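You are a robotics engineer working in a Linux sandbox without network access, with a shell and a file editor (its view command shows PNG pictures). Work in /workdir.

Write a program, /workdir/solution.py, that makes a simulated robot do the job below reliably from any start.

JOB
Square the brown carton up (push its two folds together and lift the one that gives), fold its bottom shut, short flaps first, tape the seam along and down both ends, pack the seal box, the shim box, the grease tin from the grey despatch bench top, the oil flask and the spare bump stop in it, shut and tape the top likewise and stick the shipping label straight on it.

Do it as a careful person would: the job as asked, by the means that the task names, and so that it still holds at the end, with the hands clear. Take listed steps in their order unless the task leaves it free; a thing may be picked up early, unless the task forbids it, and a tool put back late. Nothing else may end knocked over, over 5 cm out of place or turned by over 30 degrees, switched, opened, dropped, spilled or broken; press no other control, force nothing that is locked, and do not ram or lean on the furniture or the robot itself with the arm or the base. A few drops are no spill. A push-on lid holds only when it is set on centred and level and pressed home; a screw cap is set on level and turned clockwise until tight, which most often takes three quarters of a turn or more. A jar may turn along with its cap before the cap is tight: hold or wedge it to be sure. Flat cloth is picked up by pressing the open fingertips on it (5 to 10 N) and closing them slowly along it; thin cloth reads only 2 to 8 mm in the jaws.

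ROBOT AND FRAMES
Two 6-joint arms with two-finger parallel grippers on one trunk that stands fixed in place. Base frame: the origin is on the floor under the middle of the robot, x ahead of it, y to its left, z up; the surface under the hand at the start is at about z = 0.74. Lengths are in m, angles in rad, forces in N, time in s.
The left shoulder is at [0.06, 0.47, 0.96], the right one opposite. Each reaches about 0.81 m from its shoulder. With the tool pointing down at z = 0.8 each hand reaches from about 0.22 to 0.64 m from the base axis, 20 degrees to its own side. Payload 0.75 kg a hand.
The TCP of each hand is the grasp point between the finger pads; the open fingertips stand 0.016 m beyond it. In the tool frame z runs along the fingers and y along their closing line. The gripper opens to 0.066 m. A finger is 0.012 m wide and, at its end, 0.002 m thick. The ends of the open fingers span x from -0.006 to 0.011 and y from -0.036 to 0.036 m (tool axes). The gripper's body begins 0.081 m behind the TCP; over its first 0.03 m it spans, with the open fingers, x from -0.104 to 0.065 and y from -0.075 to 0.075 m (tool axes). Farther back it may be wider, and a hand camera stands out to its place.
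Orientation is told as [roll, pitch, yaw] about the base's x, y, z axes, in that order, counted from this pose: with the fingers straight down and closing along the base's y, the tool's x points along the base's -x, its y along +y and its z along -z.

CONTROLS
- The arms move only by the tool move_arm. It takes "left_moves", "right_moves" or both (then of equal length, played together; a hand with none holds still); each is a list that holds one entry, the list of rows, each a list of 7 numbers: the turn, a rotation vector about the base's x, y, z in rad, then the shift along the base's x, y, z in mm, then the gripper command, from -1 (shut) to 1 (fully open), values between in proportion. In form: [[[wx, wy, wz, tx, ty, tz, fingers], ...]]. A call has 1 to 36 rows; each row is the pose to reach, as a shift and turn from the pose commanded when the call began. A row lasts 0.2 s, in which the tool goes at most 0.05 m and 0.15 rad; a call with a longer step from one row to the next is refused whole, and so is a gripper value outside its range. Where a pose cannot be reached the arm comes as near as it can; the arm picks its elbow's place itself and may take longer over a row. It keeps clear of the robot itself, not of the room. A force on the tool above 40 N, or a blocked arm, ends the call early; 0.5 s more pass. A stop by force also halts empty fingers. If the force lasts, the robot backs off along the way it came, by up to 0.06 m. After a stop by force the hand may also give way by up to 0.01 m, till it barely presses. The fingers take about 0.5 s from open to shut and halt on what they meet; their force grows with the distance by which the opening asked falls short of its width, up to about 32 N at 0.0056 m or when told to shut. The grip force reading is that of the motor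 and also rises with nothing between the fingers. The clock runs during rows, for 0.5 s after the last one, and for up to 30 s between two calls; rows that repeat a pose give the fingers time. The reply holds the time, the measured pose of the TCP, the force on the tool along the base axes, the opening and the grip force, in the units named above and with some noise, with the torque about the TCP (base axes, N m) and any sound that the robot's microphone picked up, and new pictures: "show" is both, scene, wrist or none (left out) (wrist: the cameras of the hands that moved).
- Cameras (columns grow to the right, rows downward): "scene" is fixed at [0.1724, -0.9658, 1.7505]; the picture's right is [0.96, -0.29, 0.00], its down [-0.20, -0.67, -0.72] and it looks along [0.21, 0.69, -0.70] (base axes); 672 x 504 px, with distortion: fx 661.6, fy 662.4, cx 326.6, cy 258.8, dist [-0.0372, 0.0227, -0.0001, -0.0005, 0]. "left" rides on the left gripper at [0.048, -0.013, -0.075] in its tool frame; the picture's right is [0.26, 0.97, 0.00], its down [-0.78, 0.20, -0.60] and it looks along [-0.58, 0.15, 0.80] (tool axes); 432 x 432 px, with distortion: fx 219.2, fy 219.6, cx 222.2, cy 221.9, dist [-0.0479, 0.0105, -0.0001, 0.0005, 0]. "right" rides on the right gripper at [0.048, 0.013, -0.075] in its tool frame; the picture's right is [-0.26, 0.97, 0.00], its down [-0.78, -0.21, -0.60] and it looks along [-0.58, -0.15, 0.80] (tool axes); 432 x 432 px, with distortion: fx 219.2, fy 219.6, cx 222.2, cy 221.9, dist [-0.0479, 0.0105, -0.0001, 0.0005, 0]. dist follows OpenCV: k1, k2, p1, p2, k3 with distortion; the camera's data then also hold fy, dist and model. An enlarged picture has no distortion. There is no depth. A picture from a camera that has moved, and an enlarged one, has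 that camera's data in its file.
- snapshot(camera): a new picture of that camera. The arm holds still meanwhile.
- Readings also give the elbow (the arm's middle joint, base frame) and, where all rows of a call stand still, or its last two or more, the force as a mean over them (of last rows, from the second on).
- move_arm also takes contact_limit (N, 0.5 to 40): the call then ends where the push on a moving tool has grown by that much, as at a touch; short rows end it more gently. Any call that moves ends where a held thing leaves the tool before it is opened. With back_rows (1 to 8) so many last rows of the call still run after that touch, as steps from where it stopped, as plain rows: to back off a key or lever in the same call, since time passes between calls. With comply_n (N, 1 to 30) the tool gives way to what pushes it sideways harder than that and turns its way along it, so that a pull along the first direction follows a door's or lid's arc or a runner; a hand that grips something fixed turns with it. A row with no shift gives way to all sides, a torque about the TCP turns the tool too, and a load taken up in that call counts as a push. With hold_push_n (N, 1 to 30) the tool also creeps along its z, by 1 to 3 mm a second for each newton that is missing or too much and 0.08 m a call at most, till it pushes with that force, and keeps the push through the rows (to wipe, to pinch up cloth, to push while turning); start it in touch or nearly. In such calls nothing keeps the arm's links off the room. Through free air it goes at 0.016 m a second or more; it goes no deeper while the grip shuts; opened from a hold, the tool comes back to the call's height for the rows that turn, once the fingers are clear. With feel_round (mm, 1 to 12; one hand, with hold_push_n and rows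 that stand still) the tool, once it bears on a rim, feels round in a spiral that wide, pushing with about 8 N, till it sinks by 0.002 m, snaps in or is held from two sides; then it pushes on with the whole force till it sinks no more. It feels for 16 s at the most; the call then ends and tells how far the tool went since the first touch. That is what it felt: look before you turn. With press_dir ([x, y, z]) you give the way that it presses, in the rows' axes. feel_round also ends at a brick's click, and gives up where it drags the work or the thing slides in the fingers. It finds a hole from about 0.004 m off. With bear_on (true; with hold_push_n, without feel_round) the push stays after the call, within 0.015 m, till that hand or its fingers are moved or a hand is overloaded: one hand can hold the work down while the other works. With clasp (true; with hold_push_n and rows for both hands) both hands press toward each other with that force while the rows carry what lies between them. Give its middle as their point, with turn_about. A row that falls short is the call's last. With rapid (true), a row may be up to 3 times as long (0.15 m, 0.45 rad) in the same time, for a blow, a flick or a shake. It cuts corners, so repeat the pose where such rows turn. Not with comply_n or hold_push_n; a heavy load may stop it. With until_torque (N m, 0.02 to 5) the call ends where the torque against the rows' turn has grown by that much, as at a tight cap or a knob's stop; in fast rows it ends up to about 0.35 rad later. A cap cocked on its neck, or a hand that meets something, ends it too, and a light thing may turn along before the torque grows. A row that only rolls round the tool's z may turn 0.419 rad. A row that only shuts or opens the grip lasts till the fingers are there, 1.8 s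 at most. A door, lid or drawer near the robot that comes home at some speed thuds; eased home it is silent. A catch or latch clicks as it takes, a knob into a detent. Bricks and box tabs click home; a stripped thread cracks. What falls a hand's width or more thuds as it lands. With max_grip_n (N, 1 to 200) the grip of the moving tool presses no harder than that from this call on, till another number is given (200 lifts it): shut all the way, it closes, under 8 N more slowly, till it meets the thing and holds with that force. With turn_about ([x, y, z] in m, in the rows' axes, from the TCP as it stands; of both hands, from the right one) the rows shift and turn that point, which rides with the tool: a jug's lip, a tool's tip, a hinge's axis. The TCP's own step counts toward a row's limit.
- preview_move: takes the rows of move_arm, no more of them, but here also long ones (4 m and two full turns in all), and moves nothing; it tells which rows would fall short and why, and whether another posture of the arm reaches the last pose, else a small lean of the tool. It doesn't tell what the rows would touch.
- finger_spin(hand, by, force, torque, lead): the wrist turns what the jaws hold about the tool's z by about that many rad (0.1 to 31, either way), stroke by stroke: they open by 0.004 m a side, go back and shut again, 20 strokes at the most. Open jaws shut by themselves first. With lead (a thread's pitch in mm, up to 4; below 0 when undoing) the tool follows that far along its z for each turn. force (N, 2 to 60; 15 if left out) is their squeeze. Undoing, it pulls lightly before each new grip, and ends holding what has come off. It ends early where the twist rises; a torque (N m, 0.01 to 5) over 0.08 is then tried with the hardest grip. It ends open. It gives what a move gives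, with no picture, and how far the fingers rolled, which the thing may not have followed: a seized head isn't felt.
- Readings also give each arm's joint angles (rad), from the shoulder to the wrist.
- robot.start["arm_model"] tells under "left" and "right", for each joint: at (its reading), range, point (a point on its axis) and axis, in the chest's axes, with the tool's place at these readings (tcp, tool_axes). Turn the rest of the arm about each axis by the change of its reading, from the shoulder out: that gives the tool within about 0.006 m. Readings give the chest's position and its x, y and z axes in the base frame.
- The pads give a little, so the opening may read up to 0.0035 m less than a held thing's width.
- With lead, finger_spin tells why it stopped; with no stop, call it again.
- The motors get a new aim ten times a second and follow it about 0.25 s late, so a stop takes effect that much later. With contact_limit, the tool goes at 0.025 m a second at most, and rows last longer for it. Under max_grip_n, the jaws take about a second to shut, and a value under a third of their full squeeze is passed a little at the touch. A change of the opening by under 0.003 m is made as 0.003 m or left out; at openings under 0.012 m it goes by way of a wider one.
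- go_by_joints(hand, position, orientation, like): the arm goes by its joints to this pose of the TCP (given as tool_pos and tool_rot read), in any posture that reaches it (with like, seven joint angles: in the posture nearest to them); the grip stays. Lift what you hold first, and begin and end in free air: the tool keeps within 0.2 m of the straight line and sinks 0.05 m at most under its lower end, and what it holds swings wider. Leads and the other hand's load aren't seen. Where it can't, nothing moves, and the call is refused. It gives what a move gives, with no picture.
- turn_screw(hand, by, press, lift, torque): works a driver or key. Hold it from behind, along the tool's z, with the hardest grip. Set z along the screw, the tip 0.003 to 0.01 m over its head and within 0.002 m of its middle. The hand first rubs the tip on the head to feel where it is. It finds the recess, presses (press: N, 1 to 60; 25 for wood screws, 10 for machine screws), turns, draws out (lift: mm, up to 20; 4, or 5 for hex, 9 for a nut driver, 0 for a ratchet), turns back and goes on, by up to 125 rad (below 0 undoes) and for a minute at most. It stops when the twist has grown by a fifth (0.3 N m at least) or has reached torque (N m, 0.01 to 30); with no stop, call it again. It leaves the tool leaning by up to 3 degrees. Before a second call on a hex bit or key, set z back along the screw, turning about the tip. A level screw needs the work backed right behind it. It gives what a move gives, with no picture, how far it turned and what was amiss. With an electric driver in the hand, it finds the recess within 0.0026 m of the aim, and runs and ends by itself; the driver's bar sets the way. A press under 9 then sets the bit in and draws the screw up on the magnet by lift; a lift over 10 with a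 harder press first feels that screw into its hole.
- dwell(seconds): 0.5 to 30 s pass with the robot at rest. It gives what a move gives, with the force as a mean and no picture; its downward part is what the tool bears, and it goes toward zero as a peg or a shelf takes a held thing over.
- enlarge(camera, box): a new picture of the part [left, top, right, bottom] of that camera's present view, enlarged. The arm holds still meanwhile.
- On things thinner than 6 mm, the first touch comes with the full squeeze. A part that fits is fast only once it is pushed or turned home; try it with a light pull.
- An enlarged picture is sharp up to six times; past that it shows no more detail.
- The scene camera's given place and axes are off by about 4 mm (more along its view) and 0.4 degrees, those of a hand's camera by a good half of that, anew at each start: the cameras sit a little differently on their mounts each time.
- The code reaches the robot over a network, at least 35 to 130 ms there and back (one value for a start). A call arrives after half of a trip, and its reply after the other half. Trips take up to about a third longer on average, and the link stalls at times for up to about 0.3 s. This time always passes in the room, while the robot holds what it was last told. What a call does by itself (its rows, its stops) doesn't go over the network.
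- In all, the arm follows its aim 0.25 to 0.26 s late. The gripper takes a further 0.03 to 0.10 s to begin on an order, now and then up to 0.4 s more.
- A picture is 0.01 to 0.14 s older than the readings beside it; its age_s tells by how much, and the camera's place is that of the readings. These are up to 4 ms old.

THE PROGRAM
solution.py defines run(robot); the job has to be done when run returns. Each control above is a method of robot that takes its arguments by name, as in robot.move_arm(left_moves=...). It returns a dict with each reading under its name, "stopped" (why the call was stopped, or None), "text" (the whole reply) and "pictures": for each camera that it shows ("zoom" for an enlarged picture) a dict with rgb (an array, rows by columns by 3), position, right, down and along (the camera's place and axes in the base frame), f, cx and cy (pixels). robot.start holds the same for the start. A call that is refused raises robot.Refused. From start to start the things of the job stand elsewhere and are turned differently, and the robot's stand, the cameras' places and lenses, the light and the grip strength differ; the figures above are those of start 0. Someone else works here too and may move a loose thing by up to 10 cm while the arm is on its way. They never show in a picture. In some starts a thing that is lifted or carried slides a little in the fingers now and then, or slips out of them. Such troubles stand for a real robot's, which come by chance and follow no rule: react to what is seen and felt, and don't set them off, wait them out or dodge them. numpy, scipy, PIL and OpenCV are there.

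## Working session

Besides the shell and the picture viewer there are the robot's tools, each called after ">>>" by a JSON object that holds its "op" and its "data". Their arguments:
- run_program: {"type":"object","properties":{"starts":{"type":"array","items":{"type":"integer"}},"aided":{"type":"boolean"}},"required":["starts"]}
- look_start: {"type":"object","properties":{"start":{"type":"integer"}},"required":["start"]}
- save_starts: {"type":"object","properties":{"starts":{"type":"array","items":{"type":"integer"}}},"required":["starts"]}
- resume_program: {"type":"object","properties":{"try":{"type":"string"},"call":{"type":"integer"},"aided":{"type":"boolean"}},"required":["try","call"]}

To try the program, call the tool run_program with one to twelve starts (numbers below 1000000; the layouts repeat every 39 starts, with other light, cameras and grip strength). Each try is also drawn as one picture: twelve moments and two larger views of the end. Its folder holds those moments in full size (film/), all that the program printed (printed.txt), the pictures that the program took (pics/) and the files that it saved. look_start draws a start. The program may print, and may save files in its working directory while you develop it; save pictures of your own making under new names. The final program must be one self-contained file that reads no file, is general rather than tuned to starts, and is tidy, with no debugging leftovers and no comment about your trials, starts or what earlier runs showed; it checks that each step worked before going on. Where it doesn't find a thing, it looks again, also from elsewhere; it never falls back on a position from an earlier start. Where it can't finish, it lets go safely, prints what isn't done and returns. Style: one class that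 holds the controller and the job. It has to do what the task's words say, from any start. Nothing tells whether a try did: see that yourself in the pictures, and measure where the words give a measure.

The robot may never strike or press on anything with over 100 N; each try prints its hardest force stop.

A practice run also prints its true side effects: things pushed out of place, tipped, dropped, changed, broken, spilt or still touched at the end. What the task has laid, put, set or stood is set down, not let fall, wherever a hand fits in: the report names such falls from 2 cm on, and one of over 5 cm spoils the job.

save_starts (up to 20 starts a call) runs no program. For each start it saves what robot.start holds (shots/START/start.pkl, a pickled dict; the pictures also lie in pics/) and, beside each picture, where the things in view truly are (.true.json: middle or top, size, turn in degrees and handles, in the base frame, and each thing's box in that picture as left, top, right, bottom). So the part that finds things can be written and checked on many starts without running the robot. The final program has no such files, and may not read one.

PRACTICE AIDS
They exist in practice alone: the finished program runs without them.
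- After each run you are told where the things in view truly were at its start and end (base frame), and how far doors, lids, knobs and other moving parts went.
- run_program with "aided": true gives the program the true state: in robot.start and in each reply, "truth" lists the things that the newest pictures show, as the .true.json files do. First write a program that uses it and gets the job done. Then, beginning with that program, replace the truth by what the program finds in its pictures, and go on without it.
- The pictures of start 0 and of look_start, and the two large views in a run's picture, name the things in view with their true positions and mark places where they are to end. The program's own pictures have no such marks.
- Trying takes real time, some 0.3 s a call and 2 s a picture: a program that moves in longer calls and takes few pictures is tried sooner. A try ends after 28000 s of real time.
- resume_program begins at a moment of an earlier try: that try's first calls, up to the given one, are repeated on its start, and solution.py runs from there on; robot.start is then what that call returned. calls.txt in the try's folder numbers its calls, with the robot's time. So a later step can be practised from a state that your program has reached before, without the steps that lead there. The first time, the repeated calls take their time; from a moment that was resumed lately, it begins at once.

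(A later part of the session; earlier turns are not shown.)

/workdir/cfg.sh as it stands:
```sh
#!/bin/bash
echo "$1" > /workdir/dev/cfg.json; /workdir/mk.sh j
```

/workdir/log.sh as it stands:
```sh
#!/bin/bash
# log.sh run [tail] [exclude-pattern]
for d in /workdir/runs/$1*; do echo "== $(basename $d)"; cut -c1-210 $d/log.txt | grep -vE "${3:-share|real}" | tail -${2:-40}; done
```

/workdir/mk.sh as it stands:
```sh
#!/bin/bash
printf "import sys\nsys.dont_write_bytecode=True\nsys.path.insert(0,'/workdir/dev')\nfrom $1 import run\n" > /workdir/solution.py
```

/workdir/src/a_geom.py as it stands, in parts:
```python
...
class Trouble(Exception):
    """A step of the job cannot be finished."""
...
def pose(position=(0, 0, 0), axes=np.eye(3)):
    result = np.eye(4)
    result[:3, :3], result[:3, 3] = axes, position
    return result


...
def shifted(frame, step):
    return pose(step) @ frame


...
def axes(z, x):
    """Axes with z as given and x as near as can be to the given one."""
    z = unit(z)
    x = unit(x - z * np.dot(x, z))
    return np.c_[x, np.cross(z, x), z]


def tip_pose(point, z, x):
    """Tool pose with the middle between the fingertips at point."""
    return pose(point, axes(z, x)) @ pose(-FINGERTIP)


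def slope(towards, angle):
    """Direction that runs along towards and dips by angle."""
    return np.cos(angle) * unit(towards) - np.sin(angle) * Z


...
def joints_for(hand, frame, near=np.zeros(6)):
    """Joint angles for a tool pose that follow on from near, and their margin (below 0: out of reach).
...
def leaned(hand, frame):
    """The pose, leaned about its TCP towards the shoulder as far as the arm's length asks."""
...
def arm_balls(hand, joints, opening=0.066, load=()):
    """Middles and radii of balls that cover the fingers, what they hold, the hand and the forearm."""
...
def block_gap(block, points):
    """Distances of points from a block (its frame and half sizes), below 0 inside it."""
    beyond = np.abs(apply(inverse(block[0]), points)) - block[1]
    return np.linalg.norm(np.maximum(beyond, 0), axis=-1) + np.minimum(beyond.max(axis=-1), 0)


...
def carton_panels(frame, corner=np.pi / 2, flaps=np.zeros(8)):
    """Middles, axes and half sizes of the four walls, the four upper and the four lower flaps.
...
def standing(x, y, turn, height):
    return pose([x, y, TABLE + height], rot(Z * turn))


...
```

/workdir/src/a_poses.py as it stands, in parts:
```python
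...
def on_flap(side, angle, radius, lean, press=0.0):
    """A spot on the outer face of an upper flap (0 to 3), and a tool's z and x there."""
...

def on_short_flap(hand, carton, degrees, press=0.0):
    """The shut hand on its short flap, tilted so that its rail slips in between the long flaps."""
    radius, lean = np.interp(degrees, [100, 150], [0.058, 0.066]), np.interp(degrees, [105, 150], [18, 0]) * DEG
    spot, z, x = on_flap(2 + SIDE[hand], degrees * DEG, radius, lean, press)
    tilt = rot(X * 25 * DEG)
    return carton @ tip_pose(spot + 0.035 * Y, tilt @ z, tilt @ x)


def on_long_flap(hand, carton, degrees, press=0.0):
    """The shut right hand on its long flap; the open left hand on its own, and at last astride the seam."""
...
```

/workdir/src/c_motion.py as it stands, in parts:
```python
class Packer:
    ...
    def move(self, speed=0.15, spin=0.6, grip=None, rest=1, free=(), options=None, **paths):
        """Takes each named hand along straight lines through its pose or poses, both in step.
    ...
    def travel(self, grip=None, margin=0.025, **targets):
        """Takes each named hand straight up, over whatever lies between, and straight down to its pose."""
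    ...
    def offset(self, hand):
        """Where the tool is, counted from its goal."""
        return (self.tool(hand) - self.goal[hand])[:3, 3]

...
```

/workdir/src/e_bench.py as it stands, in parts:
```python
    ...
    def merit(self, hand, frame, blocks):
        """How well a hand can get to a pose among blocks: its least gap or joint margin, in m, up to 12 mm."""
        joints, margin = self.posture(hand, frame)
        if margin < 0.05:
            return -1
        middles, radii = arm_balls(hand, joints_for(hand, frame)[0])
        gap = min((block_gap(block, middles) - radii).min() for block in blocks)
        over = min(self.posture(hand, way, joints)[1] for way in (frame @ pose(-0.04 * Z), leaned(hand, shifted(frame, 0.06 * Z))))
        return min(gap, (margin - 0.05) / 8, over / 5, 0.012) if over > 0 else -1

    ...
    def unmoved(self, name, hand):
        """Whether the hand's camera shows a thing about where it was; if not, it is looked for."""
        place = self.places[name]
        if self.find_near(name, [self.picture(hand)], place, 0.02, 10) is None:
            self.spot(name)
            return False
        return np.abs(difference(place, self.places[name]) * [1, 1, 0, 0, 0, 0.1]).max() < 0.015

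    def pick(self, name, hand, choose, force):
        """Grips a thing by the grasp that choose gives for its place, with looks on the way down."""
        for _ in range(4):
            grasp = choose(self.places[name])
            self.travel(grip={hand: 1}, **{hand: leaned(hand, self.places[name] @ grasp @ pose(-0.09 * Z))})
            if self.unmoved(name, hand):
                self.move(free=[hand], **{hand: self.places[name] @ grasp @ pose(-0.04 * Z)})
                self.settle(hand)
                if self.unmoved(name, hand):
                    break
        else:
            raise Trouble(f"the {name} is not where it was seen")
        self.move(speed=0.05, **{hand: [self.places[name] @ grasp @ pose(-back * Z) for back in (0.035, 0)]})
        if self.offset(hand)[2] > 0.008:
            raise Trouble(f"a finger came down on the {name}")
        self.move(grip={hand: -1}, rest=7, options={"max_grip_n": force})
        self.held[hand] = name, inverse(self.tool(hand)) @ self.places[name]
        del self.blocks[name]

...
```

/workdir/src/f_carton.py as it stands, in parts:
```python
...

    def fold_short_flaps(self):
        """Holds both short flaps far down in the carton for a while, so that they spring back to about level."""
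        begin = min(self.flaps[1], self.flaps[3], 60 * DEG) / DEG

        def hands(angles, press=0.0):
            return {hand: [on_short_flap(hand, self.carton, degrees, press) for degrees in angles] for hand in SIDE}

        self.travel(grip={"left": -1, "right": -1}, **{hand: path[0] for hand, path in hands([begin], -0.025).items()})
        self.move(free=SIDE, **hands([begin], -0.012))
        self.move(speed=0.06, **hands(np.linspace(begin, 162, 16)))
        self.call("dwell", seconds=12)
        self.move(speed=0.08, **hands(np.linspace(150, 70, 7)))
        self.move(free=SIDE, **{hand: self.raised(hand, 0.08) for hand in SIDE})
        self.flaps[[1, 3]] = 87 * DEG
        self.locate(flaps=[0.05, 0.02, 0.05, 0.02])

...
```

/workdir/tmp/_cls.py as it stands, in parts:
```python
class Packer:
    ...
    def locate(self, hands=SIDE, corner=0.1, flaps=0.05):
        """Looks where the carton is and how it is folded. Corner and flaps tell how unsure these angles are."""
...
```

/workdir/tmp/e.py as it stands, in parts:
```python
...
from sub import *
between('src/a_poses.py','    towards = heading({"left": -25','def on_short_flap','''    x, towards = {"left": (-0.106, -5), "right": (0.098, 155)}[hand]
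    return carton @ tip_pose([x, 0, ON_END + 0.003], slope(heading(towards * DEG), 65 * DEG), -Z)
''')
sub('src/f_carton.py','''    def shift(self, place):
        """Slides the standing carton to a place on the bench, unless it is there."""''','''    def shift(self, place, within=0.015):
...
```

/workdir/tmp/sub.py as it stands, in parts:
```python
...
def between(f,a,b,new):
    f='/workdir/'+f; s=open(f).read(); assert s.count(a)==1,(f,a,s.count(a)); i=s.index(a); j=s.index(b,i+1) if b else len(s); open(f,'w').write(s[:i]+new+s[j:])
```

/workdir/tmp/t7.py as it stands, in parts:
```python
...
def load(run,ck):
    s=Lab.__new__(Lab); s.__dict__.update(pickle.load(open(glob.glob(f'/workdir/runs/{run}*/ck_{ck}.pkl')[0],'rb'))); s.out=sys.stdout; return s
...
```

>>> {"op": "resume_program", "data": {"try": "071_start0", "call": 321, "aided": true}}

```text
start 0: the program ran to its end; ended at 825 s after 182 calls; force stops 0; side effects: none; picture: runs/075_start0/film.png
truly, at the start (base frame, m): brown carton middle [0.384, -0.157, 0.742], turned -57.0 degrees; seal box middle [0.587, 0.26, 0.756], turned -176.0 degrees; brown carton inside top [0.346, -0.181, 0.828], turned -57.0 degrees; shim box middle [0.296, 0.164, 0.751], turned -44.0 degrees; grease tin middle [0.374, 0.075, 0.753], turned -70.0 degrees; oil flask middle [0.383, 0.272, 0.755], turned -150.0 degrees; spare bump stop middle [0.506, 0.104, 0.76], turned -136.0 degrees; shipping label middle [0.638, 0.106, 0.815], turned -61.0 degrees; brown carton left wall middle [0.365, -0.128, 0.749], turned to 2.0 degrees (shut 90.0, open 0.0); brown carton left bottom flap middle [0.289, -0.176, 0.749], turned to 0.0 degrees (shut 90.0, open 0.0); brown carton front bottom flap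 middle [0.305, -0.208, 0.742], turned to 0.0 degrees (shut 90.0, open 0.0); brown carton left top flap middle [0.44, -0.079, 0.749], turned to 0.0 degrees (shut 90.0, open 0.0); brown carton front top flap middle [0.463, -0.107, 0.742], turned to 0.0 degrees (shut 90.0, open 0.0); brown carton back wall middle [0.475, -0.3, 0.752], turned to 178.0 degrees (shut 90.0, open 0.0); brown carton back bottom flap middle [0.396, -0.351, 0.752], turned to 0.0 degrees (shut 90.0, open 0.0); brown carton back top flap middle [0.554, -0.25, 0.752], turned to 0.0 degrees (shut 90.0, open 0.0)
truly, at the end (base frame, m): brown carton middle [0.431, -0.015, 0.792], turned -86.0 degrees; seal box middle [0.295, -0.031, 0.762], turned -84.0 degrees; shim box middle [0.307, -0.118, 0.758], turned -79.0 degrees; grease tin middle [0.298, -0.031, 0.791], turned -170.0 degrees; oil flask middle [0.394, -0.025, 0.761], turned 91.0 degrees; spare bump stop middle [0.398, -0.024, 0.796], turned 173.0 degrees; shipping label middle [0.638, 0.106, 0.815], turned -61.0 degrees; brown carton left top flap middle [0.336, 0.096, 0.882], turned to 1.3 degrees (shut 90.0, open 0.0); brown carton left wall middle [0.336, 0.097, 0.792], turned to 87.7 degrees (shut 90.0, open 0.0); brown carton back top flap middle [0.26, -0.033, 0.886], turned to 2.6 degrees (shut 90.0, open 0.0); brown carton front top flap middle [0.432, -0.015, 0.886], turned to -1.2 degrees (shut 90.0, open 0.0); brown carton left bottom flap middle [0.34, 0.054, 0.746], turned to 90.0 degrees (shut 90.0, open 0.0); brown carton right top flap middle [0.353, -0.146, 0.882], turned to -0.0 degrees (shut 90.0, open 0.0); brown carton back wall middle [0.258, -0.034, 0.792], turned to 92.3 degrees (shut 90.0, open 0.0); brown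 carton back bottom flap middle [0.301, -0.031, 0.742], turned to 90.2 degrees (shut 90.0, open 0.0); brown carton front bottom flap middle [0.388, -0.018, 0.742], turned to 90.1 degrees (shut 90.0, open 0.0)
truly, parts that move: brown carton left wall turns from 90 (shut) to 0 (open) degrees: 2 at the start, 2 to 87.7 on the way, 87.7 at the end; brown carton left bottom flap turns from 90 (shut) to 0 (open) degrees: 0 at the start, 0 to 90 on the way, 90 at the end; brown carton front bottom flap turns from 90 (shut) to 0 (open) degrees: 0 at the start, 0 to 90.1 on the way, 90.1 at the end; brown carton left top flap turns from 90 (shut) to 0 (open) degrees: 0 at the start, 0 to 1.3 on the way, 1.3 at the end; brown carton front top flap turns from 90 (shut) to 0 (open) degrees: 0 at the start, -1.2 to 0 on the way, -1.2 at the end; brown carton back wall turns from 90 (shut) to 0 (open) degrees: 178 at the start, 92.3 to 178 on the way, 92.3 at the end; brown carton back bottom flap turns from 90 (shut) to 0 (open) degrees: 0 at the start, 0 to 90.3 on the way, 90.2 at the end; brown carton back top flap turns from 90 (shut) to 0 (open) degrees: 0 at the start, 0 to 4.9 on the way, 2.6 at the end
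```

```bash
cd /workdir; ./log.sh 075 150 'share|real|tips|film|pick|find' | sed -E 's/ R \[.*//' 
```

```text
== 075_start0
[335 607]   settle 0.6219 L [0.577 0.31  0.808] e[-3.  1. -2.] F[ 7 -2 -5] o0.0659
[336 608]   settle 0.6209 L [0.579 0.309 0.812] e[-1.  0.  2.] F[ 5 -1 -4] o0.0659
[338 609] L [0.58  0.309 0.813] e[-1.  0.  2.] F[ 7 -1 -4] o0.0659
[339 612]   recover 0.5987 L [0.591 0.309 0.916] e[ 6. -1. 31.] F[-15   4  -2] o0.0659
[340 614]   recover 0.6239 L [0.592 0.308 0.918] e[ 7. -1. 33.] F[-16   3  -2] o0.0659
[354 638]   take_item 0.6402 L [0.57  0.313 0.842] e[ 1. -0.  0.] F[ 2  0 -6] o0.0519
[357 645]   pack 0.2330 L [ 0.326 -0.028  0.944] e[-0. -1. -1.] F[ 1 -1  4] o0.0511
[359 648]   pack 0.2794 L [ 0.305 -0.029  0.879] e[-1. -0. -1.] F[ 1 -1  3] o0.0511
[361 650]   pack 0.3329 L [ 0.326 -0.027  0.821] e[-2. -1. -1.] F[ 1 -1  3] o0.0511
[363 652]   pack 0.3617 L [ 0.316 -0.028  0.786] e[-0. -1. -1.] F[ 1 -1  3] o0.0511
[365 654]   release 0.3621 L [ 0.316 -0.029  0.785] e[-1. -1. -1.] F[ 3 -2  2] o0.0612
[366 657]   pack 0.2023 L [ 0.325 -0.03   0.988] e[-1. -3. -3.] F[ 4 -5  3] o0.0612
[371 660] locate [ 0.35 -0.03] -86 err [ 6. -5.  2. -0.] moved [0. 0. 0.] th 94/92 [ 0 -1 -1  2] [ 4  0 -1  1 90 90 90 90]
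[372 662] CK seal 372
[386 680]   take_item 0.5474 L [0.47  0.242 0.836] e[-1.  0. -1.] F[ 1  0 -7] o0.0394
[390 687]   pack 0.1887 L [ 0.331 -0.105  0.947] e[-0.  1.  1.] F[ 2 -2  3] o0.0394
[392 689]   pack 0.2314 L [ 0.31  -0.106  0.893] e[-0.  1.  1.] F[ 2 -1  3] o0.0394
[394 691]   pack 0.2912 L [ 0.332 -0.105  0.835] e[-0.  1.  1.] F[ 1 -1  2] o0.0394
[396 694]   pack 0.3311 L [ 0.321 -0.106  0.79 ] e[-0. -0.  2.] F[0 1 2] o0.0394
[398 695]   release 0.3330 L [ 0.32  -0.106  0.788] e[-1.  0. -0.] F[-1  2  1] o0.0495
[399 699]   pack 0.1535 L [ 0.331 -0.106  0.988] e[-1. -1. -2.] F[-5  8 -4] o0.0495
[404 702] locate [ 0.35 -0.03] -86 err [ 6. -6.  2. -0.] moved [-0. -0.  0.] th 94/92 [ 0 -1 -1  2] [ 4  0 -1  1 90 90 90 90]
[405 704] CK shim 405
[419 722]   take_item 0.4824 L [0.27  0.22  0.839] e[-2. -0.  0.] F[ 0 -1 -7] o0.0503
[423 728]   pack 0.2324 L [ 0.326 -0.024  0.946] e[-0. -0.  1.] F[ 1 -1  3] o0.0503
[425 731]   pack 0.2747 L [ 0.305 -0.025  0.885] e[-1. -0.  1.] F[ 2 -1  3] o0.0503
[427 733]   pack 0.3273 L [ 0.326 -0.025  0.827] e[-1. -1.  2.] F[ 1 -1  3] o0.0503
[429 734]   pack 0.3299 L [ 0.316 -0.026  0.821] e[-1. -1.  2.] F[ 2 -1  2] o0.0503
[431 736]   release 0.3302 L [ 0.315 -0.026  0.821] e[-1. -1.  1.] F[-2  2  2] o0.0605
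[432 739]   pack 0.2015 L [ 0.324 -0.025  0.992] e[-2. -1.  2.] F[-10  11  -4] o0.0605
[437 742] locate [ 0.35 -0.03] -86 err [ 6. -6.  2. -0.] moved [-0. -0. -0.] th 93/92 [ 0 -1 -1  2] [ 4  0 -1  1 90 90 90 90]
[438 743] CK grease 438
[452 760]   take_item 0.6083 L [0.421 0.339 0.841] e[-0. -0.  0.] F[ 0  0 -7] o0.0437
[455 767]   pack 0.2524 L [ 0.375 -0.037  0.944] e[ 1. -0. -2.] F[ 0 -1  2] o0.0437
[457 770]   pack 0.3104 L [ 0.395 -0.036  0.877] e[-0.  0. -1.] F[ 1 -2  3] o0.0437
[459 772]   pack 0.3482 L [ 0.375 -0.036  0.819] e[ 2.  1. -1.] F[ 1 -1  2] o0.0437
[461 774]   pack 0.3786 L [ 0.385 -0.038  0.787] e[ 1. -1. -0.] F[-3  5  3] o0.0437
[463 776]   release 0.3788 L [ 0.386 -0.038  0.787] e[ 2. -1. -0.] F[-2  3  2] o0.0538
[464 779]   pack 0.2234 L [ 0.376 -0.037  0.993] e[ 2. -0.  2.] F[ 4 -7 -4] o0.0538
[469 782] locate [ 0.35 -0.03] -86 err [ 6. -6.  2. -0.] moved [ 0. -0. -0.] th 93/92 [ 0 -1 -1  2] [ 3  0 -1  1 90 90 90 90]
[470 784] CK oil 470
[484 801]   take_item 0.6610 L [0.525 0.362 0.847] e[-0.  2.  1.] F[ 2  0 -6] o0.0374
[487 808]   pack 0.2567 L [ 0.375 -0.025  0.945] e[ 2.  1. -0.] F[ 0 -2  4] o0.0374
[489 810]   pack 0.3106 L [ 0.395 -0.025  0.881] e[ 1. -0.  0.] F[ 0 -1  4] o0.0374
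[491 812]   pack 0.3470 L [ 0.374 -0.025  0.824] e[2. 1. 1.] F[ 2 -2  3] o0.0374
[493 814]   pack 0.3515 L [ 0.385 -0.026  0.823] e[ 1. -0.  1.] F[-3  3  1] o0.0374
[495 815]   release 0.3518 L [ 0.385 -0.026  0.822] e[ 1. -0.  1.] F[-1  2  2] o0.0476
[496 818]   pack 0.2283 L [ 0.375 -0.025  0.994] e[1. 1. 4.] F[ 1 -2 -5] o0.0476
[501 821] locate [ 0.35 -0.03] -86 err [ 6. -6.  2. -0.] moved [-0. -0.  0.] th 93/92 [ 0 -1 -1  1] [ 3  0 -1  1 90 90 90 90]
[502 823] CK spare 502
[503 825] END
```

```bash
cd /workdir; grep -E "^\[3(2|3|4|5)" runs/075_start0/log.txt | grep -vE "tips|film" | sed -E 's/ R \[.*//' | cut -c1-200 | head -32;  ./cfg.sh '{"resume":["075_start0","spare"],"fatal":true,"film":["fold_short_flaps","tow","fold_long_flaps","stick_label"],"verbose":["short2","place2","long2","label"],"r":0.2,"rolls":1}'
```

```text
[324 592] find seal box [0.593 0.255] -176 err [ 6. -5.] 0 
[327 595] find seal box [0.59  0.255] -176 err [ 3. -5.] 0 
[328 597]   pick 0.5809 L [0.578 0.254 0.81 ] e[ 1.  0. -0.] F[-10   5   2] o0.0659
[330 598] find seal box [0.561 0.305] -172 err [ 4. -6.] -1 
[333 605] find seal box [0.568 0.307] -172 err [11. -4.] -1 
[334 606]   pick 0.6254 L [0.574 0.311 0.796] e[ -7.   2. -15.] F[15 -4 -4] o0.0659
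[335 607]   settle 0.6219 L [0.577 0.31  0.808] e[-3.  1. -2.] F[ 7 -2 -5] o0.0659
[336 608]   settle 0.6209 L [0.579 0.309 0.812] e[-1.  0.  2.] F[ 5 -1 -4] o0.0659
[338 609] find seal box [0.581 0.304] -172 err [24. -7.] -1 
[338 609] RECOVER the left arm cannot reach [0.59 0.31 0.81] ['pack', 'take_item', 'pick', 'move', 'solve']
[338 609] L [0.58  0.309 0.813] e[-1.  0.  2.] F[ 7 -1 -4] o0.0659
[339 612]   recover 0.5987 L [0.591 0.309 0.916] e[ 6. -1. 31.] F[-15   4  -2] o0.0659
[340 614]   recover 0.6239 L [0.592 0.308 0.918] e[ 7. -1. 33.] F[-16   3  -2] o0.0659
[343 620] find seal box [0.563 0.307] -172 err [ 6. -4.] -1 
[346 628] find seal box [0.568 0.308] -172 err [11. -3.] -1 
[347 629]   pick 0.6641 L [0.578 0.32  0.809] e[-1. -1. -1.] F[ 3 -1  4] o0.0659
[349 630] find seal box [0.568 0.31 ] -172 err [11. -1.] -1 
[350 632]   pick 0.6738 L [0.57  0.314 0.771] e[ 1.  1. -0.] F[1 0 2] o0.0659
[351 635]   pick 0.6743 L [0.569 0.313 0.768] e[-0. -0. -4.] F[-3  0  3] o0.0519
[353 636] find seal box [0.569 0.314] -171 err [13.  0.] 0 
[354 638]   take_item 0.6402 L [0.57  0.313 0.842] e[ 1. -0.  0.] F[ 2  0 -6] o0.0519
[357 645]   pack 0.2330 L [ 0.326 -0.028  0.944] e[-0. -1. -1.] F[ 1 -1  4] o0.0511
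[359 648]   pack 0.2794 L [ 0.305 -0.029  0.879] e[-1. -0. -1.] F[ 1 -1  3] o0.0511
```

>>> {"op": "resume_program", "data": {"try": "075_start0", "call": 502, "aided": true}}

```text
start 0: the program ran to its end; ended at 832 s after 6 calls; force stops 1, the hardest at 46 N; side effects: w carton left top is still touched; w carton right top is still touched; picture: runs/076_start0/film.png
truly, at the start (base frame, m): brown carton middle [0.384, -0.157, 0.742], turned -57.0 degrees; seal box middle [0.587, 0.26, 0.756], turned -176.0 degrees; brown carton inside top [0.346, -0.181, 0.828], turned -57.0 degrees; shim box middle [0.296, 0.164, 0.751], turned -44.0 degrees; grease tin middle [0.374, 0.075, 0.753], turned -70.0 degrees; oil flask middle [0.383, 0.272, 0.755], turned -150.0 degrees; spare bump stop middle [0.506, 0.104, 0.76], turned -136.0 degrees; shipping label middle [0.638, 0.106, 0.815], turned -61.0 degrees; brown carton left wall middle [0.365, -0.128, 0.749], turned to 2.0 degrees (shut 90.0, open 0.0); brown carton left bottom flap middle [0.289, -0.176, 0.749], turned to 0.0 degrees (shut 90.0, open 0.0); brown carton front bottom flap middle [0.305, -0.208, 0.742], turned to 0.0 degrees (shut 90.0, open 0.0); brown carton left top flap middle [0.44, -0.079, 0.749], turned to 0.0 degrees (shut 90.0, open 0.0); brown carton front top flap middle [0.463, -0.107, 0.742], turned to 0.0 degrees (shut 90.0, open 0.0); brown carton back wall middle [0.475, -0.3, 0.752], turned to 178.0 degrees (shut 90.0, open 0.0); brown carton back bottom flap middle [0.396, -0.351, 0.752], turned to 0.0 degrees (shut 90.0, open 0.0); brown carton back top flap middle [0.554, -0.25, 0.752], turned to 0.0 degrees (shut 90.0, open 0.0)
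truly, at the end (base frame, m): brown carton middle [0.448, -0.024, 0.792], turned -90.0 degrees; seal box middle [0.313, -0.031, 0.762], turned -89.0 degrees; brown carton inside top [0.361, -0.024, 0.748], turned -90.0 degrees; shim box middle [0.318, -0.119, 0.758], turned -83.0 degrees; grease tin middle [0.311, -0.027, 0.79], turned -171.0 degrees; oil flask middle [0.409, -0.032, 0.761], turned 90.0 degrees; spare bump stop middle [0.423, -0.031, 0.796], turned 156.0 degrees; shipping label middle [0.638, 0.106, 0.815], turned -61.0 degrees; brown carton left top flap middle [0.361, 0.093, 0.882], turned to 2.2 degrees (shut 90.0, open 0.0); brown carton right top flap middle [0.362, -0.147, 0.882], turned to 2.1 degrees (shut 90.0, open 0.0); brown carton left wall middle [0.361, 0.095, 0.792], turned to 87.7 degrees (shut 90.0, open 0.0); brown carton right wall middle [0.362, -0.149, 0.792], turned to 87.7 degrees (shut 90.0, open 0.0); brown carton front top flap middle [0.449, -0.024, 0.886], turned to -1.2 degrees (shut 90.0, open 0.0); brown carton right bottom flap middle [0.36, -0.106, 0.746], turned to 90.0 degrees (shut 90.0, open 0.0); brown carton left bottom flap middle [0.363, 0.051, 0.746], turned to 90.0 degrees (shut 90.0, open 0.0); brown carton back top flap middle [0.276, -0.031, 0.886], turned to 2.6 degrees (shut 90.0, open 0.0)
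truly, parts that move: brown carton left wall turns from 90 (shut) to 0 (open) degrees: 2 at the start, 2 to 87.7 on the way, 87.7 at the end; brown carton left bottom flap turns from 90 (shut) to 0 (open) degrees: 0 at the start, 0 to 90 on the way, 90 at the end; brown carton front bottom flap turns from 90 (shut) to 0 (open) degrees: 0 at the start, 0 to 90.1 on the way, 90.1 at the end; brown carton left top flap turns from 90 (shut) to 0 (open) degrees: 0 at the start, 0 to 2.2 on the way, 2.2 at the end; brown carton front top flap turns from 90 (shut) to 0 (open) degrees: 0 at the start, -1.2 to 0 on the way, -1.2 at the end; brown carton back wall turns from 90 (shut) to 0 (open) degrees: 178 at the start, 92.3 to 178 on the way, 92.3 at the end; brown carton back bottom flap turns from 90 (shut) to 0 (open) degrees: 0 at the start, 0 to 90.3 on the way, 90.2 at the end; brown carton back top flap turns from 90 (shut) to 0 (open) degrees: 0 at the start, 0 to 4.9 on the way, 2.6 at the end
```

```bash
cd /workdir; ./log.sh 076 150 'share|real|tips' 
```

```text
== 076_start0
[505 829]   fold_short_flaps 0.2842 L [0.369 0.12  0.913] e[-0. -1.  1.] F[-4  7  0] o0.0000 R [ 0.388 -0.178  0.911] e[-1. -0. -1.] F[-6 -6 -1] o0.0000
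[506 829]    film TRUE [ 0.344 -0.024  0.793] -86.0 z [-0. -0. -1.] th88 b[? 90 ? 90] t[-1 -0 3 1]
[507 832] text stopped in row 8 (left hand): the force on the tool passed its limit at 46 N (the readings are from after the stop); the commanded pose is now the measured one
[507 832]   fold_short_flaps 0.2597 L [0.415 0.106 0.892] e[42. 41. 96.] F[ 5 -5 -1] o0.0000 R [ 0.424 -0.166  0.891] e[ 40. -44.  95.] F[ 3  0 -1] o0.0000
[508 832]    film TRUE [ 0.361 -0.027  0.793] -89.8 z [-0. -0. -1.] th88 b[? 90 ? 90] t[-1 2 3 2]
[508 832] RECOVER a move was stopped (stopped in row 8 (left hand): the force on the tool passed its limit at 46 N (the readings are from after the stop); the commanded pose is now the measured one) ['attempt',
[508 832] L [0.415 0.106 0.892] e[0. 0. 0.] F[ 5 -5 -1] o0.0000 R [ 0.424 -0.166  0.891] e[0. 0. 0.] F[ 3  0 -1] o0.0000
```

```bash
cd /workdir; cat > tmp/e1.py <<'E'
import sys; sys.path.insert(0,'tmp'); from sub import *
sub('src/e_bench.py','(margin - 0.05) / 8','(margin - 0.05) / 24')
sub('src/e_bench.py','[1, 1, 0, 0, 0, 0.1]).max() < 0.015','[1, 1, 0, 0, 0, 0.07]).max() < 0.009')
sub('src/e_bench.py','''        for _ in range(4):
            grasp = choose''','''        for _ in range(5):
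            grasp = choose''')
sub('src/a_poses.py','def on_short_flap(','''def inside_long_flap(hand, carton, degrees):
    """The shut hand against the inner face of its long flap."""
    spot = on_flap(1 + SIDE[hand], degrees * DEG, 0.062, 0, CARD + 0.005)[0]
    return carton @ tip_pose(spot - 0.028 * SIDE[hand] * X, slope(SIDE[hand] * X, 68 * DEG), -Z)


def on_short_flap(''')
sub('src/f_carton.py','''    def fold_short_flaps(self):
        """Holds both short flaps far down in the carton for a while, so that they spring back to about level."""
        begin = min(self.flaps[1], self.flaps[3], 60 * DEG) / DEG
''','''    def spread_long_flaps(self):
        """Bends both long flaps a little outward, since they bar the short ones if they lean in at all."""
        begin = np.clip(max(self.flaps[0], self.flaps[2]) / DEG + 24, 20, 45)

        def hands(degrees, rise=0.0):
            return {hand: shifted(inside_long_flap(hand, self.carton, degrees), rise * Z) for hand in SIDE}

        self.travel(grip={"left": -1, "right": -1}, **{hand: leaned(hand, frame) for hand, frame in hands(begin, 0.06).items()})
        self.move(speed=0.08, free=SIDE, **hands(begin))
        self.move(speed=0.05, rest=12, **hands(-32))
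        self.move(speed=0.08, free=SIDE, **{hand: [frame, leaned(hand, shifted(frame, 0.06 * Z))] for hand, frame in hands(12).items()})
        self.flaps[[0, 2]] = -12 * DEG
        self.locate(flaps=[0.1, 0.04, 0.1, 0.04])

    def fold_short_flaps(self):
        """Holds both short flaps far down in the carton for a while, so that they spring back to about level."""
        if max(self.flaps[0], self.flaps[2]) > -6 * DEG:
            self.spread_long_flaps()
        begin = min(self.flaps[1], self.flaps[3], 60 * DEG) / DEG
''')
sub('src/f_carton.py','''        self.move(speed=0.06, **hands(np.linspace(begin, 162, 16)))
''','''        self.move(speed=0.04, **hands(np.linspace(begin, begin + 28, 4)))
        if max(np.linalg.norm(self.offset(hand)) for hand in SIDE) > 0.014:
            self.flaps[[0, 2]] = 0
            raise Trouble("the short flaps do not give")
        self.move(speed=0.06, **hands(np.linspace(begin + 28, 162, 14)))
''')
E
python3 tmp/e1.py; cat > tmp/t23.py <<'E'
import sys; sys.path.insert(0,'/workdir/dev')
from lab import *
for C in (standing(.35,-.03,-83*DEG,ON_END),standing(.37,-.1,-90*DEG,ON_FLAPS),standing(.46,-.05,-75*DEG,ON_END),standing(.44,-.1,-90*DEG,ON_FLAPS)):
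  for d in (45,24,0,-32):
    J={h:joints_for(h,inside_long_flap(h,C,d)) for h in SIDE}; B={h:arm_balls(h,J[h][0],0) for h in SIDE}
    g=(np.linalg.norm(B['left'][0][:,None]-B['right'][0],axis=2)-B['left'][1][:,None]-B['right'][1]).min()
    M,T,H=carton_panels(C,flaps=np.r_[OPEN,SHUT])
    print(d,{h:round(J[h][1],2) for h in SIDE},round(g,3),[round(min((block_gap((pose(M[k],T[k].T),H[k]),B[h][0])-B[h][1]).min() for k in (5,7)),3) for h in SIDE])
E
python3 tmp/t23.py | sed 's/np.float64//g'
```

```text
45 {'left': (0.64), 'right': (0.66)} 0.027 [(0.011), (0.011)]
24 {'left': (0.61), 'right': (0.67)} 0.051 [(0.024), (0.024)]
0 {'left': (0.55), 'right': (0.65)} 0.088 [(0.03), (0.03)]
-32 {'left': (0.38), 'right': (0.58)} 0.128 [(0.034), (0.034)]
45 {'left': (-0.15), 'right': (0.84)} 0.021 [(0.006), (0.011)]
24 {'left': (-0.31), 'right': (0.86)} 0.049 [(0.014), (0.024)]
0 {'left': (-0.49), 'right': (0.85)} 0.077 [(0.017), (0.03)]
-32 {'left': (-0.65), 'right': (0.79)} 0.12 [(0.004), (0.034)]
45 {'left': (0.1), 'right': (0.66)} 0.027 [(0.011), (0.011)]
24 {'left': (-0.03), 'right': (0.74)} 0.051 [(0.024), (0.024)]
0 {'left': (-0.18), 'right': (0.82)} 0.085 [(0.025), (0.03)]
-32 {'left': (-0.34), 'right': (0.79)} 0.133 [(0.019), (0.034)]
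45 {'left': (-0.58), 'right': (0.94)} -0.005 [(0.007), (0.011)]
24 {'left': (-0.75), 'right': (0.95)} 0.024 [(-0.0), (0.024)]
0 {'left': (-0.93), 'right': (0.93)} 0.064 [(-0.01), (0.03)]
-32 {'left': (-1.12), 'right': (0.86)} 0.109 [(-0.023), (0.034)]
```

```bash
cd /workdir; cat > tmp/e1.py <<'E'
import sys; sys.path.insert(0,'tmp'); from sub import *
between('src/a_poses.py','def inside_long_flap(','def on_short_flap(','''def inside_long_flap(hand, carton, degrees, rise=0.0):
    """The shut left hand against the inner face of the nearer long flap, the right hand against the farther one."""
    spot = on_flap(1 - SIDE[hand], degrees * DEG, 0.066, 0, CARD + 0.005)[0] + [-0.02 * SIDE[hand], 0, rise]
    return leaned(hand, carton @ tip_pose(spot, slope(SIDE[hand] * X, 68 * DEG), -Z))


''')
between('src/f_carton.py','        def hands(degrees, rise=0.0):','        self.flaps[[0, 2]] = -12','''        def hands(*stations):
            return {hand: np.squeeze([inside_long_flap(hand, self.carton, *station) for station in stations]) for hand in SIDE}

        self.travel(grip={"left": -1, "right": -1}, **hands((begin, 0.05)))
        self.move(speed=0.08, free=SIDE, **hands((begin, 0)))
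        self.move(speed=0.05, rest=12, **hands((0, 0), (-32, 0)))
        self.move(speed=0.08, free=SIDE, **hands((12, 0), (12, 0.05)))
''')
E
python3 tmp/e1.py; python3 tmp/t23.py | sed 's/np.float64//g'; ./cfg.sh '{"resume":["075_start0","spare"],"fatal":true,"film":["spread_long_flaps","fold_short_flaps","tow","fold_long_flaps","stick_label"],"verbose":["short2","place2","long2","label"],"r":0.2,"rolls":1}'
```

```text
45 {'left': (0.67), 'right': (0.7)} 0.021 [(0.017), (0.017)]
24 {'left': (0.68), 'right': (0.66)} 0.043 [(0.03), (0.03)]
0 {'left': (0.67), 'right': (0.57)} 0.079 [(0.036), (0.036)]
-32 {'left': (0.61), 'right': (0.33)} 0.119 [(0.04), (0.04)]
45 {'left': (0.25), 'right': (0.92)} 0.023 [(0.014), (0.017)]
24 {'left': (0.22), 'right': (0.87)} 0.043 [(0.03), (0.03)]
0 {'left': (0.31), 'right': (0.69)} 0.079 [(0.036), (0.036)]
-32 {'left': (0.48), 'right': (0.47)} 0.119 [(0.04), (0.04)]
45 {'left': (0.37), 'right': (0.24)} 0.018 [(0.017), (0.016)]
24 {'left': (0.41), 'right': (0.23)} 0.039 [(0.03), (0.025)]
0 {'left': (0.48), 'right': (0.24)} 0.061 [(0.036), (0.023)]
-32 {'left': (0.57), 'right': (0.22)} 0.077 [(0.04), (0.009)]
45 {'left': (0.24), 'right': (0.61)} 0.036 [(0.0), (0.017)]
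24 {'left': (0.23), 'right': (0.39)} 0.053 [(0.016), (0.03)]
0 {'left': (0.21), 'right': (0.22)} 0.088 [(0.028), (0.034)]
-32 {'left': (0.2), 'right': (0.19)} 0.111 [(0.04), (0.028)]
```

>>> {"op": "resume_program", "data": {"try": "075_start0", "call": 502, "aided": true}}

```text
start 0: the program ran to its end; ended at 913 s after 62 calls; force stops 0; side effects: w carton back top is still touched; w carton front top is still touched; picture: runs/077_start0/film.png
truly, at the start (base frame, m): brown carton middle [0.384, -0.157, 0.742], turned -57.0 degrees; seal box middle [0.587, 0.26, 0.756], turned -176.0 degrees; brown carton inside top [0.346, -0.181, 0.828], turned -57.0 degrees; shim box middle [0.296, 0.164, 0.751], turned -44.0 degrees; grease tin middle [0.374, 0.075, 0.753], turned -70.0 degrees; oil flask middle [0.383, 0.272, 0.755], turned -150.0 degrees; spare bump stop middle [0.506, 0.104, 0.76], turned -136.0 degrees; shipping label middle [0.638, 0.106, 0.815], turned -61.0 degrees; brown carton left wall middle [0.365, -0.128, 0.749], turned to 2.0 degrees (shut 90.0, open 0.0); brown carton left bottom flap middle [0.289, -0.176, 0.749], turned to 0.0 degrees (shut 90.0, open 0.0); brown carton front bottom flap middle [0.305, -0.208, 0.742], turned to 0.0 degrees (shut 90.0, open 0.0); brown carton left top flap middle [0.44, -0.079, 0.749], turned to 0.0 degrees (shut 90.0, open 0.0); brown carton front top flap middle [0.463, -0.107, 0.742], turned to 0.0 degrees (shut 90.0, open 0.0); brown carton back wall middle [0.475, -0.3, 0.752], turned to 178.0 degrees (shut 90.0, open 0.0); brown carton back bottom flap middle [0.396, -0.351, 0.752], turned to 0.0 degrees (shut 90.0, open 0.0); brown carton back top flap middle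 [0.554, -0.25, 0.752], turned to 0.0 degrees (shut 90.0, open 0.0)
truly, at the end (base frame, m): brown carton middle [0.412, -0.002, 0.792], turned -37.0 degrees; seal box middle [0.336, -0.113, 0.761], turned -36.0 degrees; shim box middle [0.409, -0.164, 0.758], turned -31.0 degrees; grease tin middle [0.332, -0.112, 0.79], turned -118.0 degrees; oil flask middle [0.397, -0.039, 0.761], turned 143.0 degrees; spare bump stop middle [0.405, -0.027, 0.796], turned -151.0 degrees; shipping label middle [0.638, 0.106, 0.815], turned -61.0 degrees; brown carton back top flap middle [0.33, -0.121, 0.874], turned to 43.4 degrees (shut 90.0, open 0.0); brown carton front top flap middle [0.399, -0.021, 0.88], turned to 31.6 degrees (shut 90.0, open 0.0); brown carton right top flap middle [0.425, -0.122, 0.84], turned to 88.6 degrees (shut 90.0, open 0.0); brown carton left top flap middle [0.3, -0.026, 0.84], turned to 89.2 degrees (shut 90.0, open 0.0); brown carton back wall middle [0.313, -0.145, 0.792], turned to 91.9 degrees (shut 90.0, open 0.0); brown carton right wall middle [0.46, -0.147, 0.792], turned to 88.1 degrees (shut 90.0, open 0.0); brown carton back bottom flap middle [0.339, -0.11, 0.742], turned to 90.1 degrees (shut 90.0, open 0.0); brown carton left wall middle [0.265, -0.001, 0.792], turned to 88.1 degrees (shut 90.0, open 0.0); brown carton right bottom flap middle [0.425, -0.122, 0.745], turned to 89.8 degrees (shut 90.0, open 0.0)
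truly, parts that move: brown carton left wall turns from 90 (shut) to 0 (open) degrees: 2 at the start, 2 to 88.1 on the way, 88.1 at the end; brown carton left bottom flap turns from 90 (shut) to 0 (open) degrees: 0 at the start, 0 to 90 on the way, 89.8 at the end; brown carton front bottom flap turns from 90 (shut) to 0 (open) degrees: 0 at the start, 0 to 90.1 on the way, 90 at the end; brown carton left top flap turns from 90 (shut) to 0 (open) degrees: 0 at the start, 0 to 146.7 on the way, 89.2 at the end; brown carton front top flap turns from 90 (shut) to 0 (open) degrees: 0 at the start, -23.6 to 31.6 on the way, 31.6 at the end; brown carton back wall turns from 90 (shut) to 0 (open) degrees: 178 at the start, 91.9 to 178 on the way, 91.9 at the end; brown carton back bottom flap turns from 90 (shut) to 0 (open) degrees: 0 at the start, 0 to 90.2 on the way, 90.1 at the end; brown carton back top flap turns from 90 (shut) to 0 (open) degrees: 0 at the start, -18.3 to 43.4 on the way, 43.4 at the end
```

```bash
cd /workdir; ./log.sh 077 150 'share|real|tips' 
```

```text
== 077_start0
[506 830]   spread_long_flaps 0.1234 L [ 0.29  -0.011  0.921] e[-1. -1. -1.] F[ 0 -1  3] o0.0000 R [ 0.41  -0.05   0.921] e[-1.  0. -1.] F[ 0 -1  4] o0.0000
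[507 830]    film TRUE [ 0.345 -0.024  0.792] -86.1 z [ 0. -0. -1.] th88 b[90 ? ? ?] t[-1 -0 3 1]
[508 835]   spread_long_flaps 0.2160 L [ 0.247 -0.011  0.925] e[18.  4.  8.] F[ 10 -10   2] o0.0000 R [ 0.463 -0.037  0.921] e[-9.  9.  4.] F[-14 -10   1] o0.0000
[509 835]    film TRUE [ 0.348 -0.02   0.793] -84.2 z [ 0.  0. -1.] th88 b[90 ? ? ?] t[-24 -0 -18 1]
[510 837]   spread_long_flaps 0.1491 L [ 0.277 -0.011  0.979] e[-0.  0.  3.] F[ 1 -1 -5] o0.0000 R [ 0.423 -0.048  0.979] e[-0.  1.  3.] F[ 0  0 -6] o0.0000
[511 837]    film TRUE [ 0.348 -0.02   0.793] -84.2 z [ 0. -0. -1.] th88 b[90 ? ? ?] t[-10 -0 -6 1]
[518 843] locate [ 0.353 -0.026] -85 err [ 5. -6.  2. -0.] moved [3. 4. 2.] th 93/92 [ -7  -1 -10   3] [ -6   0 -10   1  90  90  90  90]
[521 851]   fold_short_flaps 0.2840 L [0.366 0.124 0.912] e[-1. -2. -0.] F[-5  7 -1] o0.0000 R [ 0.395 -0.173  0.911] e[-1. -0. -1.] F[-4 -6  1] o0.0000
[522 851]    film TRUE [ 0.347 -0.02   0.793] -84.2 z [-0. -0. -1.] th88 b[? 90 ? 90] t[-10 -0 -6 1]
[523 853]   fold_short_flaps 0.2196 L [0.378 0.092 0.91 ] e[7. 7. 0.] F[-5 12  2] o0.0000 R [ 0.401 -0.141  0.91 ] e[ 10. -10.  -0.] F[ -5 -12  -1] o0.0000
[524 853]    film TRUE [ 0.347 -0.02   0.793] -84.2 z [-0. -0. -1.] th88 b[? 90 ? 90] t[-10 15 -6 22]
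[525 856]   fold_short_flaps 0.1616 L [0.37  0.064 0.801] e[-2. -6.  5.] F[  6 -12  -2] o0.0000 R [ 0.386 -0.103  0.806] e[-4. 13. 10.] F[ 4 13  0] o0.0000
[526 856]    film TRUE [ 0.347 -0.02   0.793] -84.1 z [-0.  0. -1.] th88 b[90 90 90 90] t[? 143 ? 146]
[528 871]   fold_short_flaps 0.1332 L [0.374 0.051 0.879] e[-1. -0.  1.] F[ 5 -8 -4] o0.0000 R [ 0.389 -0.097  0.879] e[1. 0. 1.] F[ 4  7 -5] o0.0000
[529 871]    film TRUE [ 0.348 -0.02   0.793] -84.2 z [-0.  0. -1.] th88 b[? 90 ? 90] t[-10 87 -6 89]
[530 872]   fold_short_flaps 0.1342 L [0.374 0.051 0.959] e[-1.  1.  1.] F[ 1 -1 -5] o0.0000 R [ 0.389 -0.097  0.961] e[ 1. -0.  3.] F[ 0 -1 -7] o0.0000
[531 872]    film TRUE [ 0.348 -0.02   0.792] -84.2 z [ 0. -0. -1.] th88 b[? 90 ? ?] t[-10 87 -6 89]
[537 879] locate [ 0.353 -0.026] -85 err [ 6. -6.  2. -0.] moved [ 0. -0. -0.] th 93/92 [-7 87 -9 87] [ -6  87 -10  89  90  90  90  90]
[538 881] CK short2 538
[541 886]   tow 0.1801 L [0.245 0.061 0.9  ] e[-0. -0.  1.] F[-3  6  1] o0.0659 R [ 0.264 -0.131  0.898] e[ 0. -0. -1.] F[-4 -6  1] o0.0655
[542 886]    film TRUE [ 0.347 -0.02   0.793] -84.2 z [-0.01 -0.   -1.  ] th88 b[? 90 90 90] t[? 87 -6 89]
[543 889]   tow 0.1754 L [0.246 0.058 0.901] e[ 0. -3.  2.] F[-1  2  0] o0.0242 R [ 0.265 -0.13   0.899] e[1. 1. 0.] F[ 5  7 -2] o0.0238
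[544 889]    film TRUE [ 0.347 -0.02   0.793] -84.2 z [-0.01 -0.   -1.  ] th88 b[? 90 90 90] t[? 87 -6 89]
[545 892]   tow 0.1772 L [ 0.24  -0.098  0.899] e[ 1.  1. -0.] F[-1 12 -1] o0.0051 R [ 0.389 -0.216  0.899] e[-3.  1. -0.] F[-10  -4   0] o0.0051
[546 892]    film TRUE [ 0.359 -0.075  0.792] -38.1 z [-0.  0. -1.] th88 b[? 90 ? 90] t[? 87 -4 89]
[547 894]   tow 0.1786 L [ 0.24  -0.099  0.9  ] e[ 1. -1.  1.] F[-2 12  0] o0.0331 R [ 0.39  -0.217  0.899] e[-1. -0.  0.] F[-9 -4  1] o0.0331
[548 894]    film TRUE [ 0.359 -0.075  0.792] -38.1 z [-0.  0. -1.] th88 b[? 90 ? 90] t[? 87 -4 89]
[549 896]   tow 0.2479 L [ 0.208 -0.083  0.955] e[ 0. -0.  1.] F[  2 -14  -2] o0.0331 R [ 0.413 -0.243  0.953] e[-1.  0. -1.] F[ 0  2 -7] o0.0331
[550 896]    film TRUE [ 0.359 -0.075  0.792] -38.2 z [ 0. -0. -1.] th88 b[? 90 ? ?] t[-10 87 -4 89]
[557 902] locate [ 0.363 -0.081] -39 err [ 4. -6.  2. -0.] moved [-13.  -1.  -1.] th 92/92 [ -6  87 -10  87] [ -4  87 -10  89  90  90  90  90]
[558 904] CK place2 558
[561 910]   fold_long_flaps 0.1917 L [ 0.393 -0.006  0.914] e[ 1. -2.  3.] F[-4  8  2] o0.0659 R [ 0.308 -0.186  0.91 ] e[-2. -0. -1.] F[-7 -6 -1] o0.0000
[562 910]    film TRUE [ 0.359 -0.075  0.792] -38.2 z [ 0.  0. -1.] th88 b[90 ? 90 ?] t[-10 87 -4 89]
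[563 913]   fold_long_flaps 0.0901 L [ 0.376 -0.037  0.912] e[20. 12.  5.] F[2 4 9] o0.0659 R [ 0.351 -0.136  0.898] e[ 0. -2.  0.] F[-10 -12   3] o0.0000
[564 913]    film TRUE [ 0.363 -0.074  0.792] -36.7 z [ 0. -0. -1.] th88 b[? 90 90 ?] t[32 89 43 89]
[564 913] RECOVER the left arm cannot reach [ 0.35 -0.05  0.9 ] ['attempt', 'fold_long_flaps', 'move', 'solve']
[564 913] L [ 0.376 -0.037  0.912] e[20. 12.  5.] F[2 4 9] o0.0659 R [ 0.351 -0.136  0.898] e[ 0. -2.  0.] F[-10 -12   3] o0.0000
```

```bash
cd /workdir; cat > tmp/t24.py <<'E'
import sys; sys.path.insert(0,'/workdir/dev')
from lab import *
def olf(carton,degrees,dip,press=0):
    angle=degrees*DEG
    roll = rot(-X * np.interp(degrees, [0, 55, 90], [5, 25, 0]) * DEG)
    spot = on_flap(2, angle, 0.054, 0, press)[0] - 0.006 * np.cos(angle) * np.array([0, np.cos(angle), np.sin(angle)])
    return carton @ pose(spot - 0.015 * X - 0.033 * roll[:, 1], roll @ axes(slope(X, dip * DEG), -Z)) @ pose(-FINGERTIP)
P=pickle.load(open('tmp/plans.pkl','rb'))
print(type(P), list(P.items())[0] if isinstance(P,dict) else P[0]) if 0 else None
for (x,y,a) in ((.363,-.081,-39),(.37,-.08,-38),(.35,-.1,-38),(.45,-.1,-38),(.37,-.16,-46),(.35,-.06,-30)):
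  for h in (ON_END,ON_FLAPS):
    C=standing(x,y,a*DEG,h)
    print((x,y,a),h,{dip:(round(min(joints_for('left',olf(C,d,dip))[1] for d in range(-10,91,10)),2),round(min(joints_for('left',olf(C,d,dip))[0][4] for d in range(-10,91,10)),2)) for dip in (20,35,42,50,58,66)},
      'R',round(min(joints_for('right',on_long_flap('right',C,d))[1] for d in range(-10,91,10)),2))
E
python3 tmp/t24.py | sed 's/np.float64//g; s/[()]//g'
```

```text
0.363, -0.081, -39 0.0545 {20: -0.08, 0.56, 35: -0.04, 0.16, 42: -0.12, 0.08, 50: 0.08, 0.28, 58: 0.31, 0.51, 66: 0.46, 0.74} R 0.75
0.363, -0.081, -39 0.136 {20: 0.21, 0.41, 35: -0.03, 0.17, 42: 0.09, 0.29, 50: 0.3, 0.5, 58: 0.52, 0.72, 66: 0.39, 0.96} R 0.91
0.37, -0.08, -38 0.0545 {20: -0.06, 0.56, 35: -0.03, 0.17, 42: -0.12, 0.08, 50: 0.09, 0.29, 58: 0.31, 0.51, 66: 0.44, 0.74} R 0.76
0.37, -0.08, -38 0.136 {20: 0.22, 0.42, 35: -0.02, 0.18, 42: 0.1, 0.3, 50: 0.31, 0.51, 58: 0.53, 0.73, 66: 0.36, 0.96} R 0.88
0.35, -0.1, -38 0.0545 {20: 0.03, 0.57, 35: -0.0, 0.2, 42: -0.07, 0.13, 50: 0.1, 0.3, 58: 0.32, 0.52, 66: 0.4, 0.75} R 0.74
0.35, -0.1, -38 0.136 {20: 0.25, 0.45, 35: 0.03, 0.23, 42: 0.13, 0.33, 50: 0.32, 0.52, 58: 0.53, 0.74, 66: 0.27, 0.97} R 0.94
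0.45, -0.1, -38 0.0545 {20: -0.09, 0.39, 35: -0.16, 0.04, 42: 0.02, 0.22, 50: 0.26, 0.46, 58: 0.27, 0.71, 66: 0.0, 1.0} R 0.6
0.45, -0.1, -38 0.136 {20: 0.05, 0.25, 35: 0.04, 0.24, 42: 0.23, 0.43, 50: 0.37, 0.67, 58: 0.11, 0.94, 66: -0.17, 1.32} R 0.7
0.37, -0.16, -46 0.0545 {20: -0.04, 0.37, 35: -0.13, 0.07, 42: 0.06, 0.26, 50: 0.3, 0.5, 58: 0.15, 0.76, 66: -0.11, 1.07} R 0.69
0.37, -0.16, -46 0.136 {20: 0.04, 0.24, 35: 0.07, 0.27, 42: 0.26, 0.46, 50: 0.26, 0.71, 58: -0.0, 1.0, 66: -0.28, 1.39} R 0.9
0.35, -0.06, -30 0.0545 {20: 0.09, 0.7, 35: 0.14, 0.34, 42: 0.02, 0.22, 50: 0.04, 0.24, 58: 0.21, 0.41, 66: 0.42, 0.62} R 0.72
0.35, -0.06, -30 0.136 {20: 0.4, 0.6, 35: 0.14, 0.34, 42: 0.15, 0.35, 50: 0.27, 0.47, 58: 0.44, 0.64, 66: 0.54, 0.84} R 0.84
```

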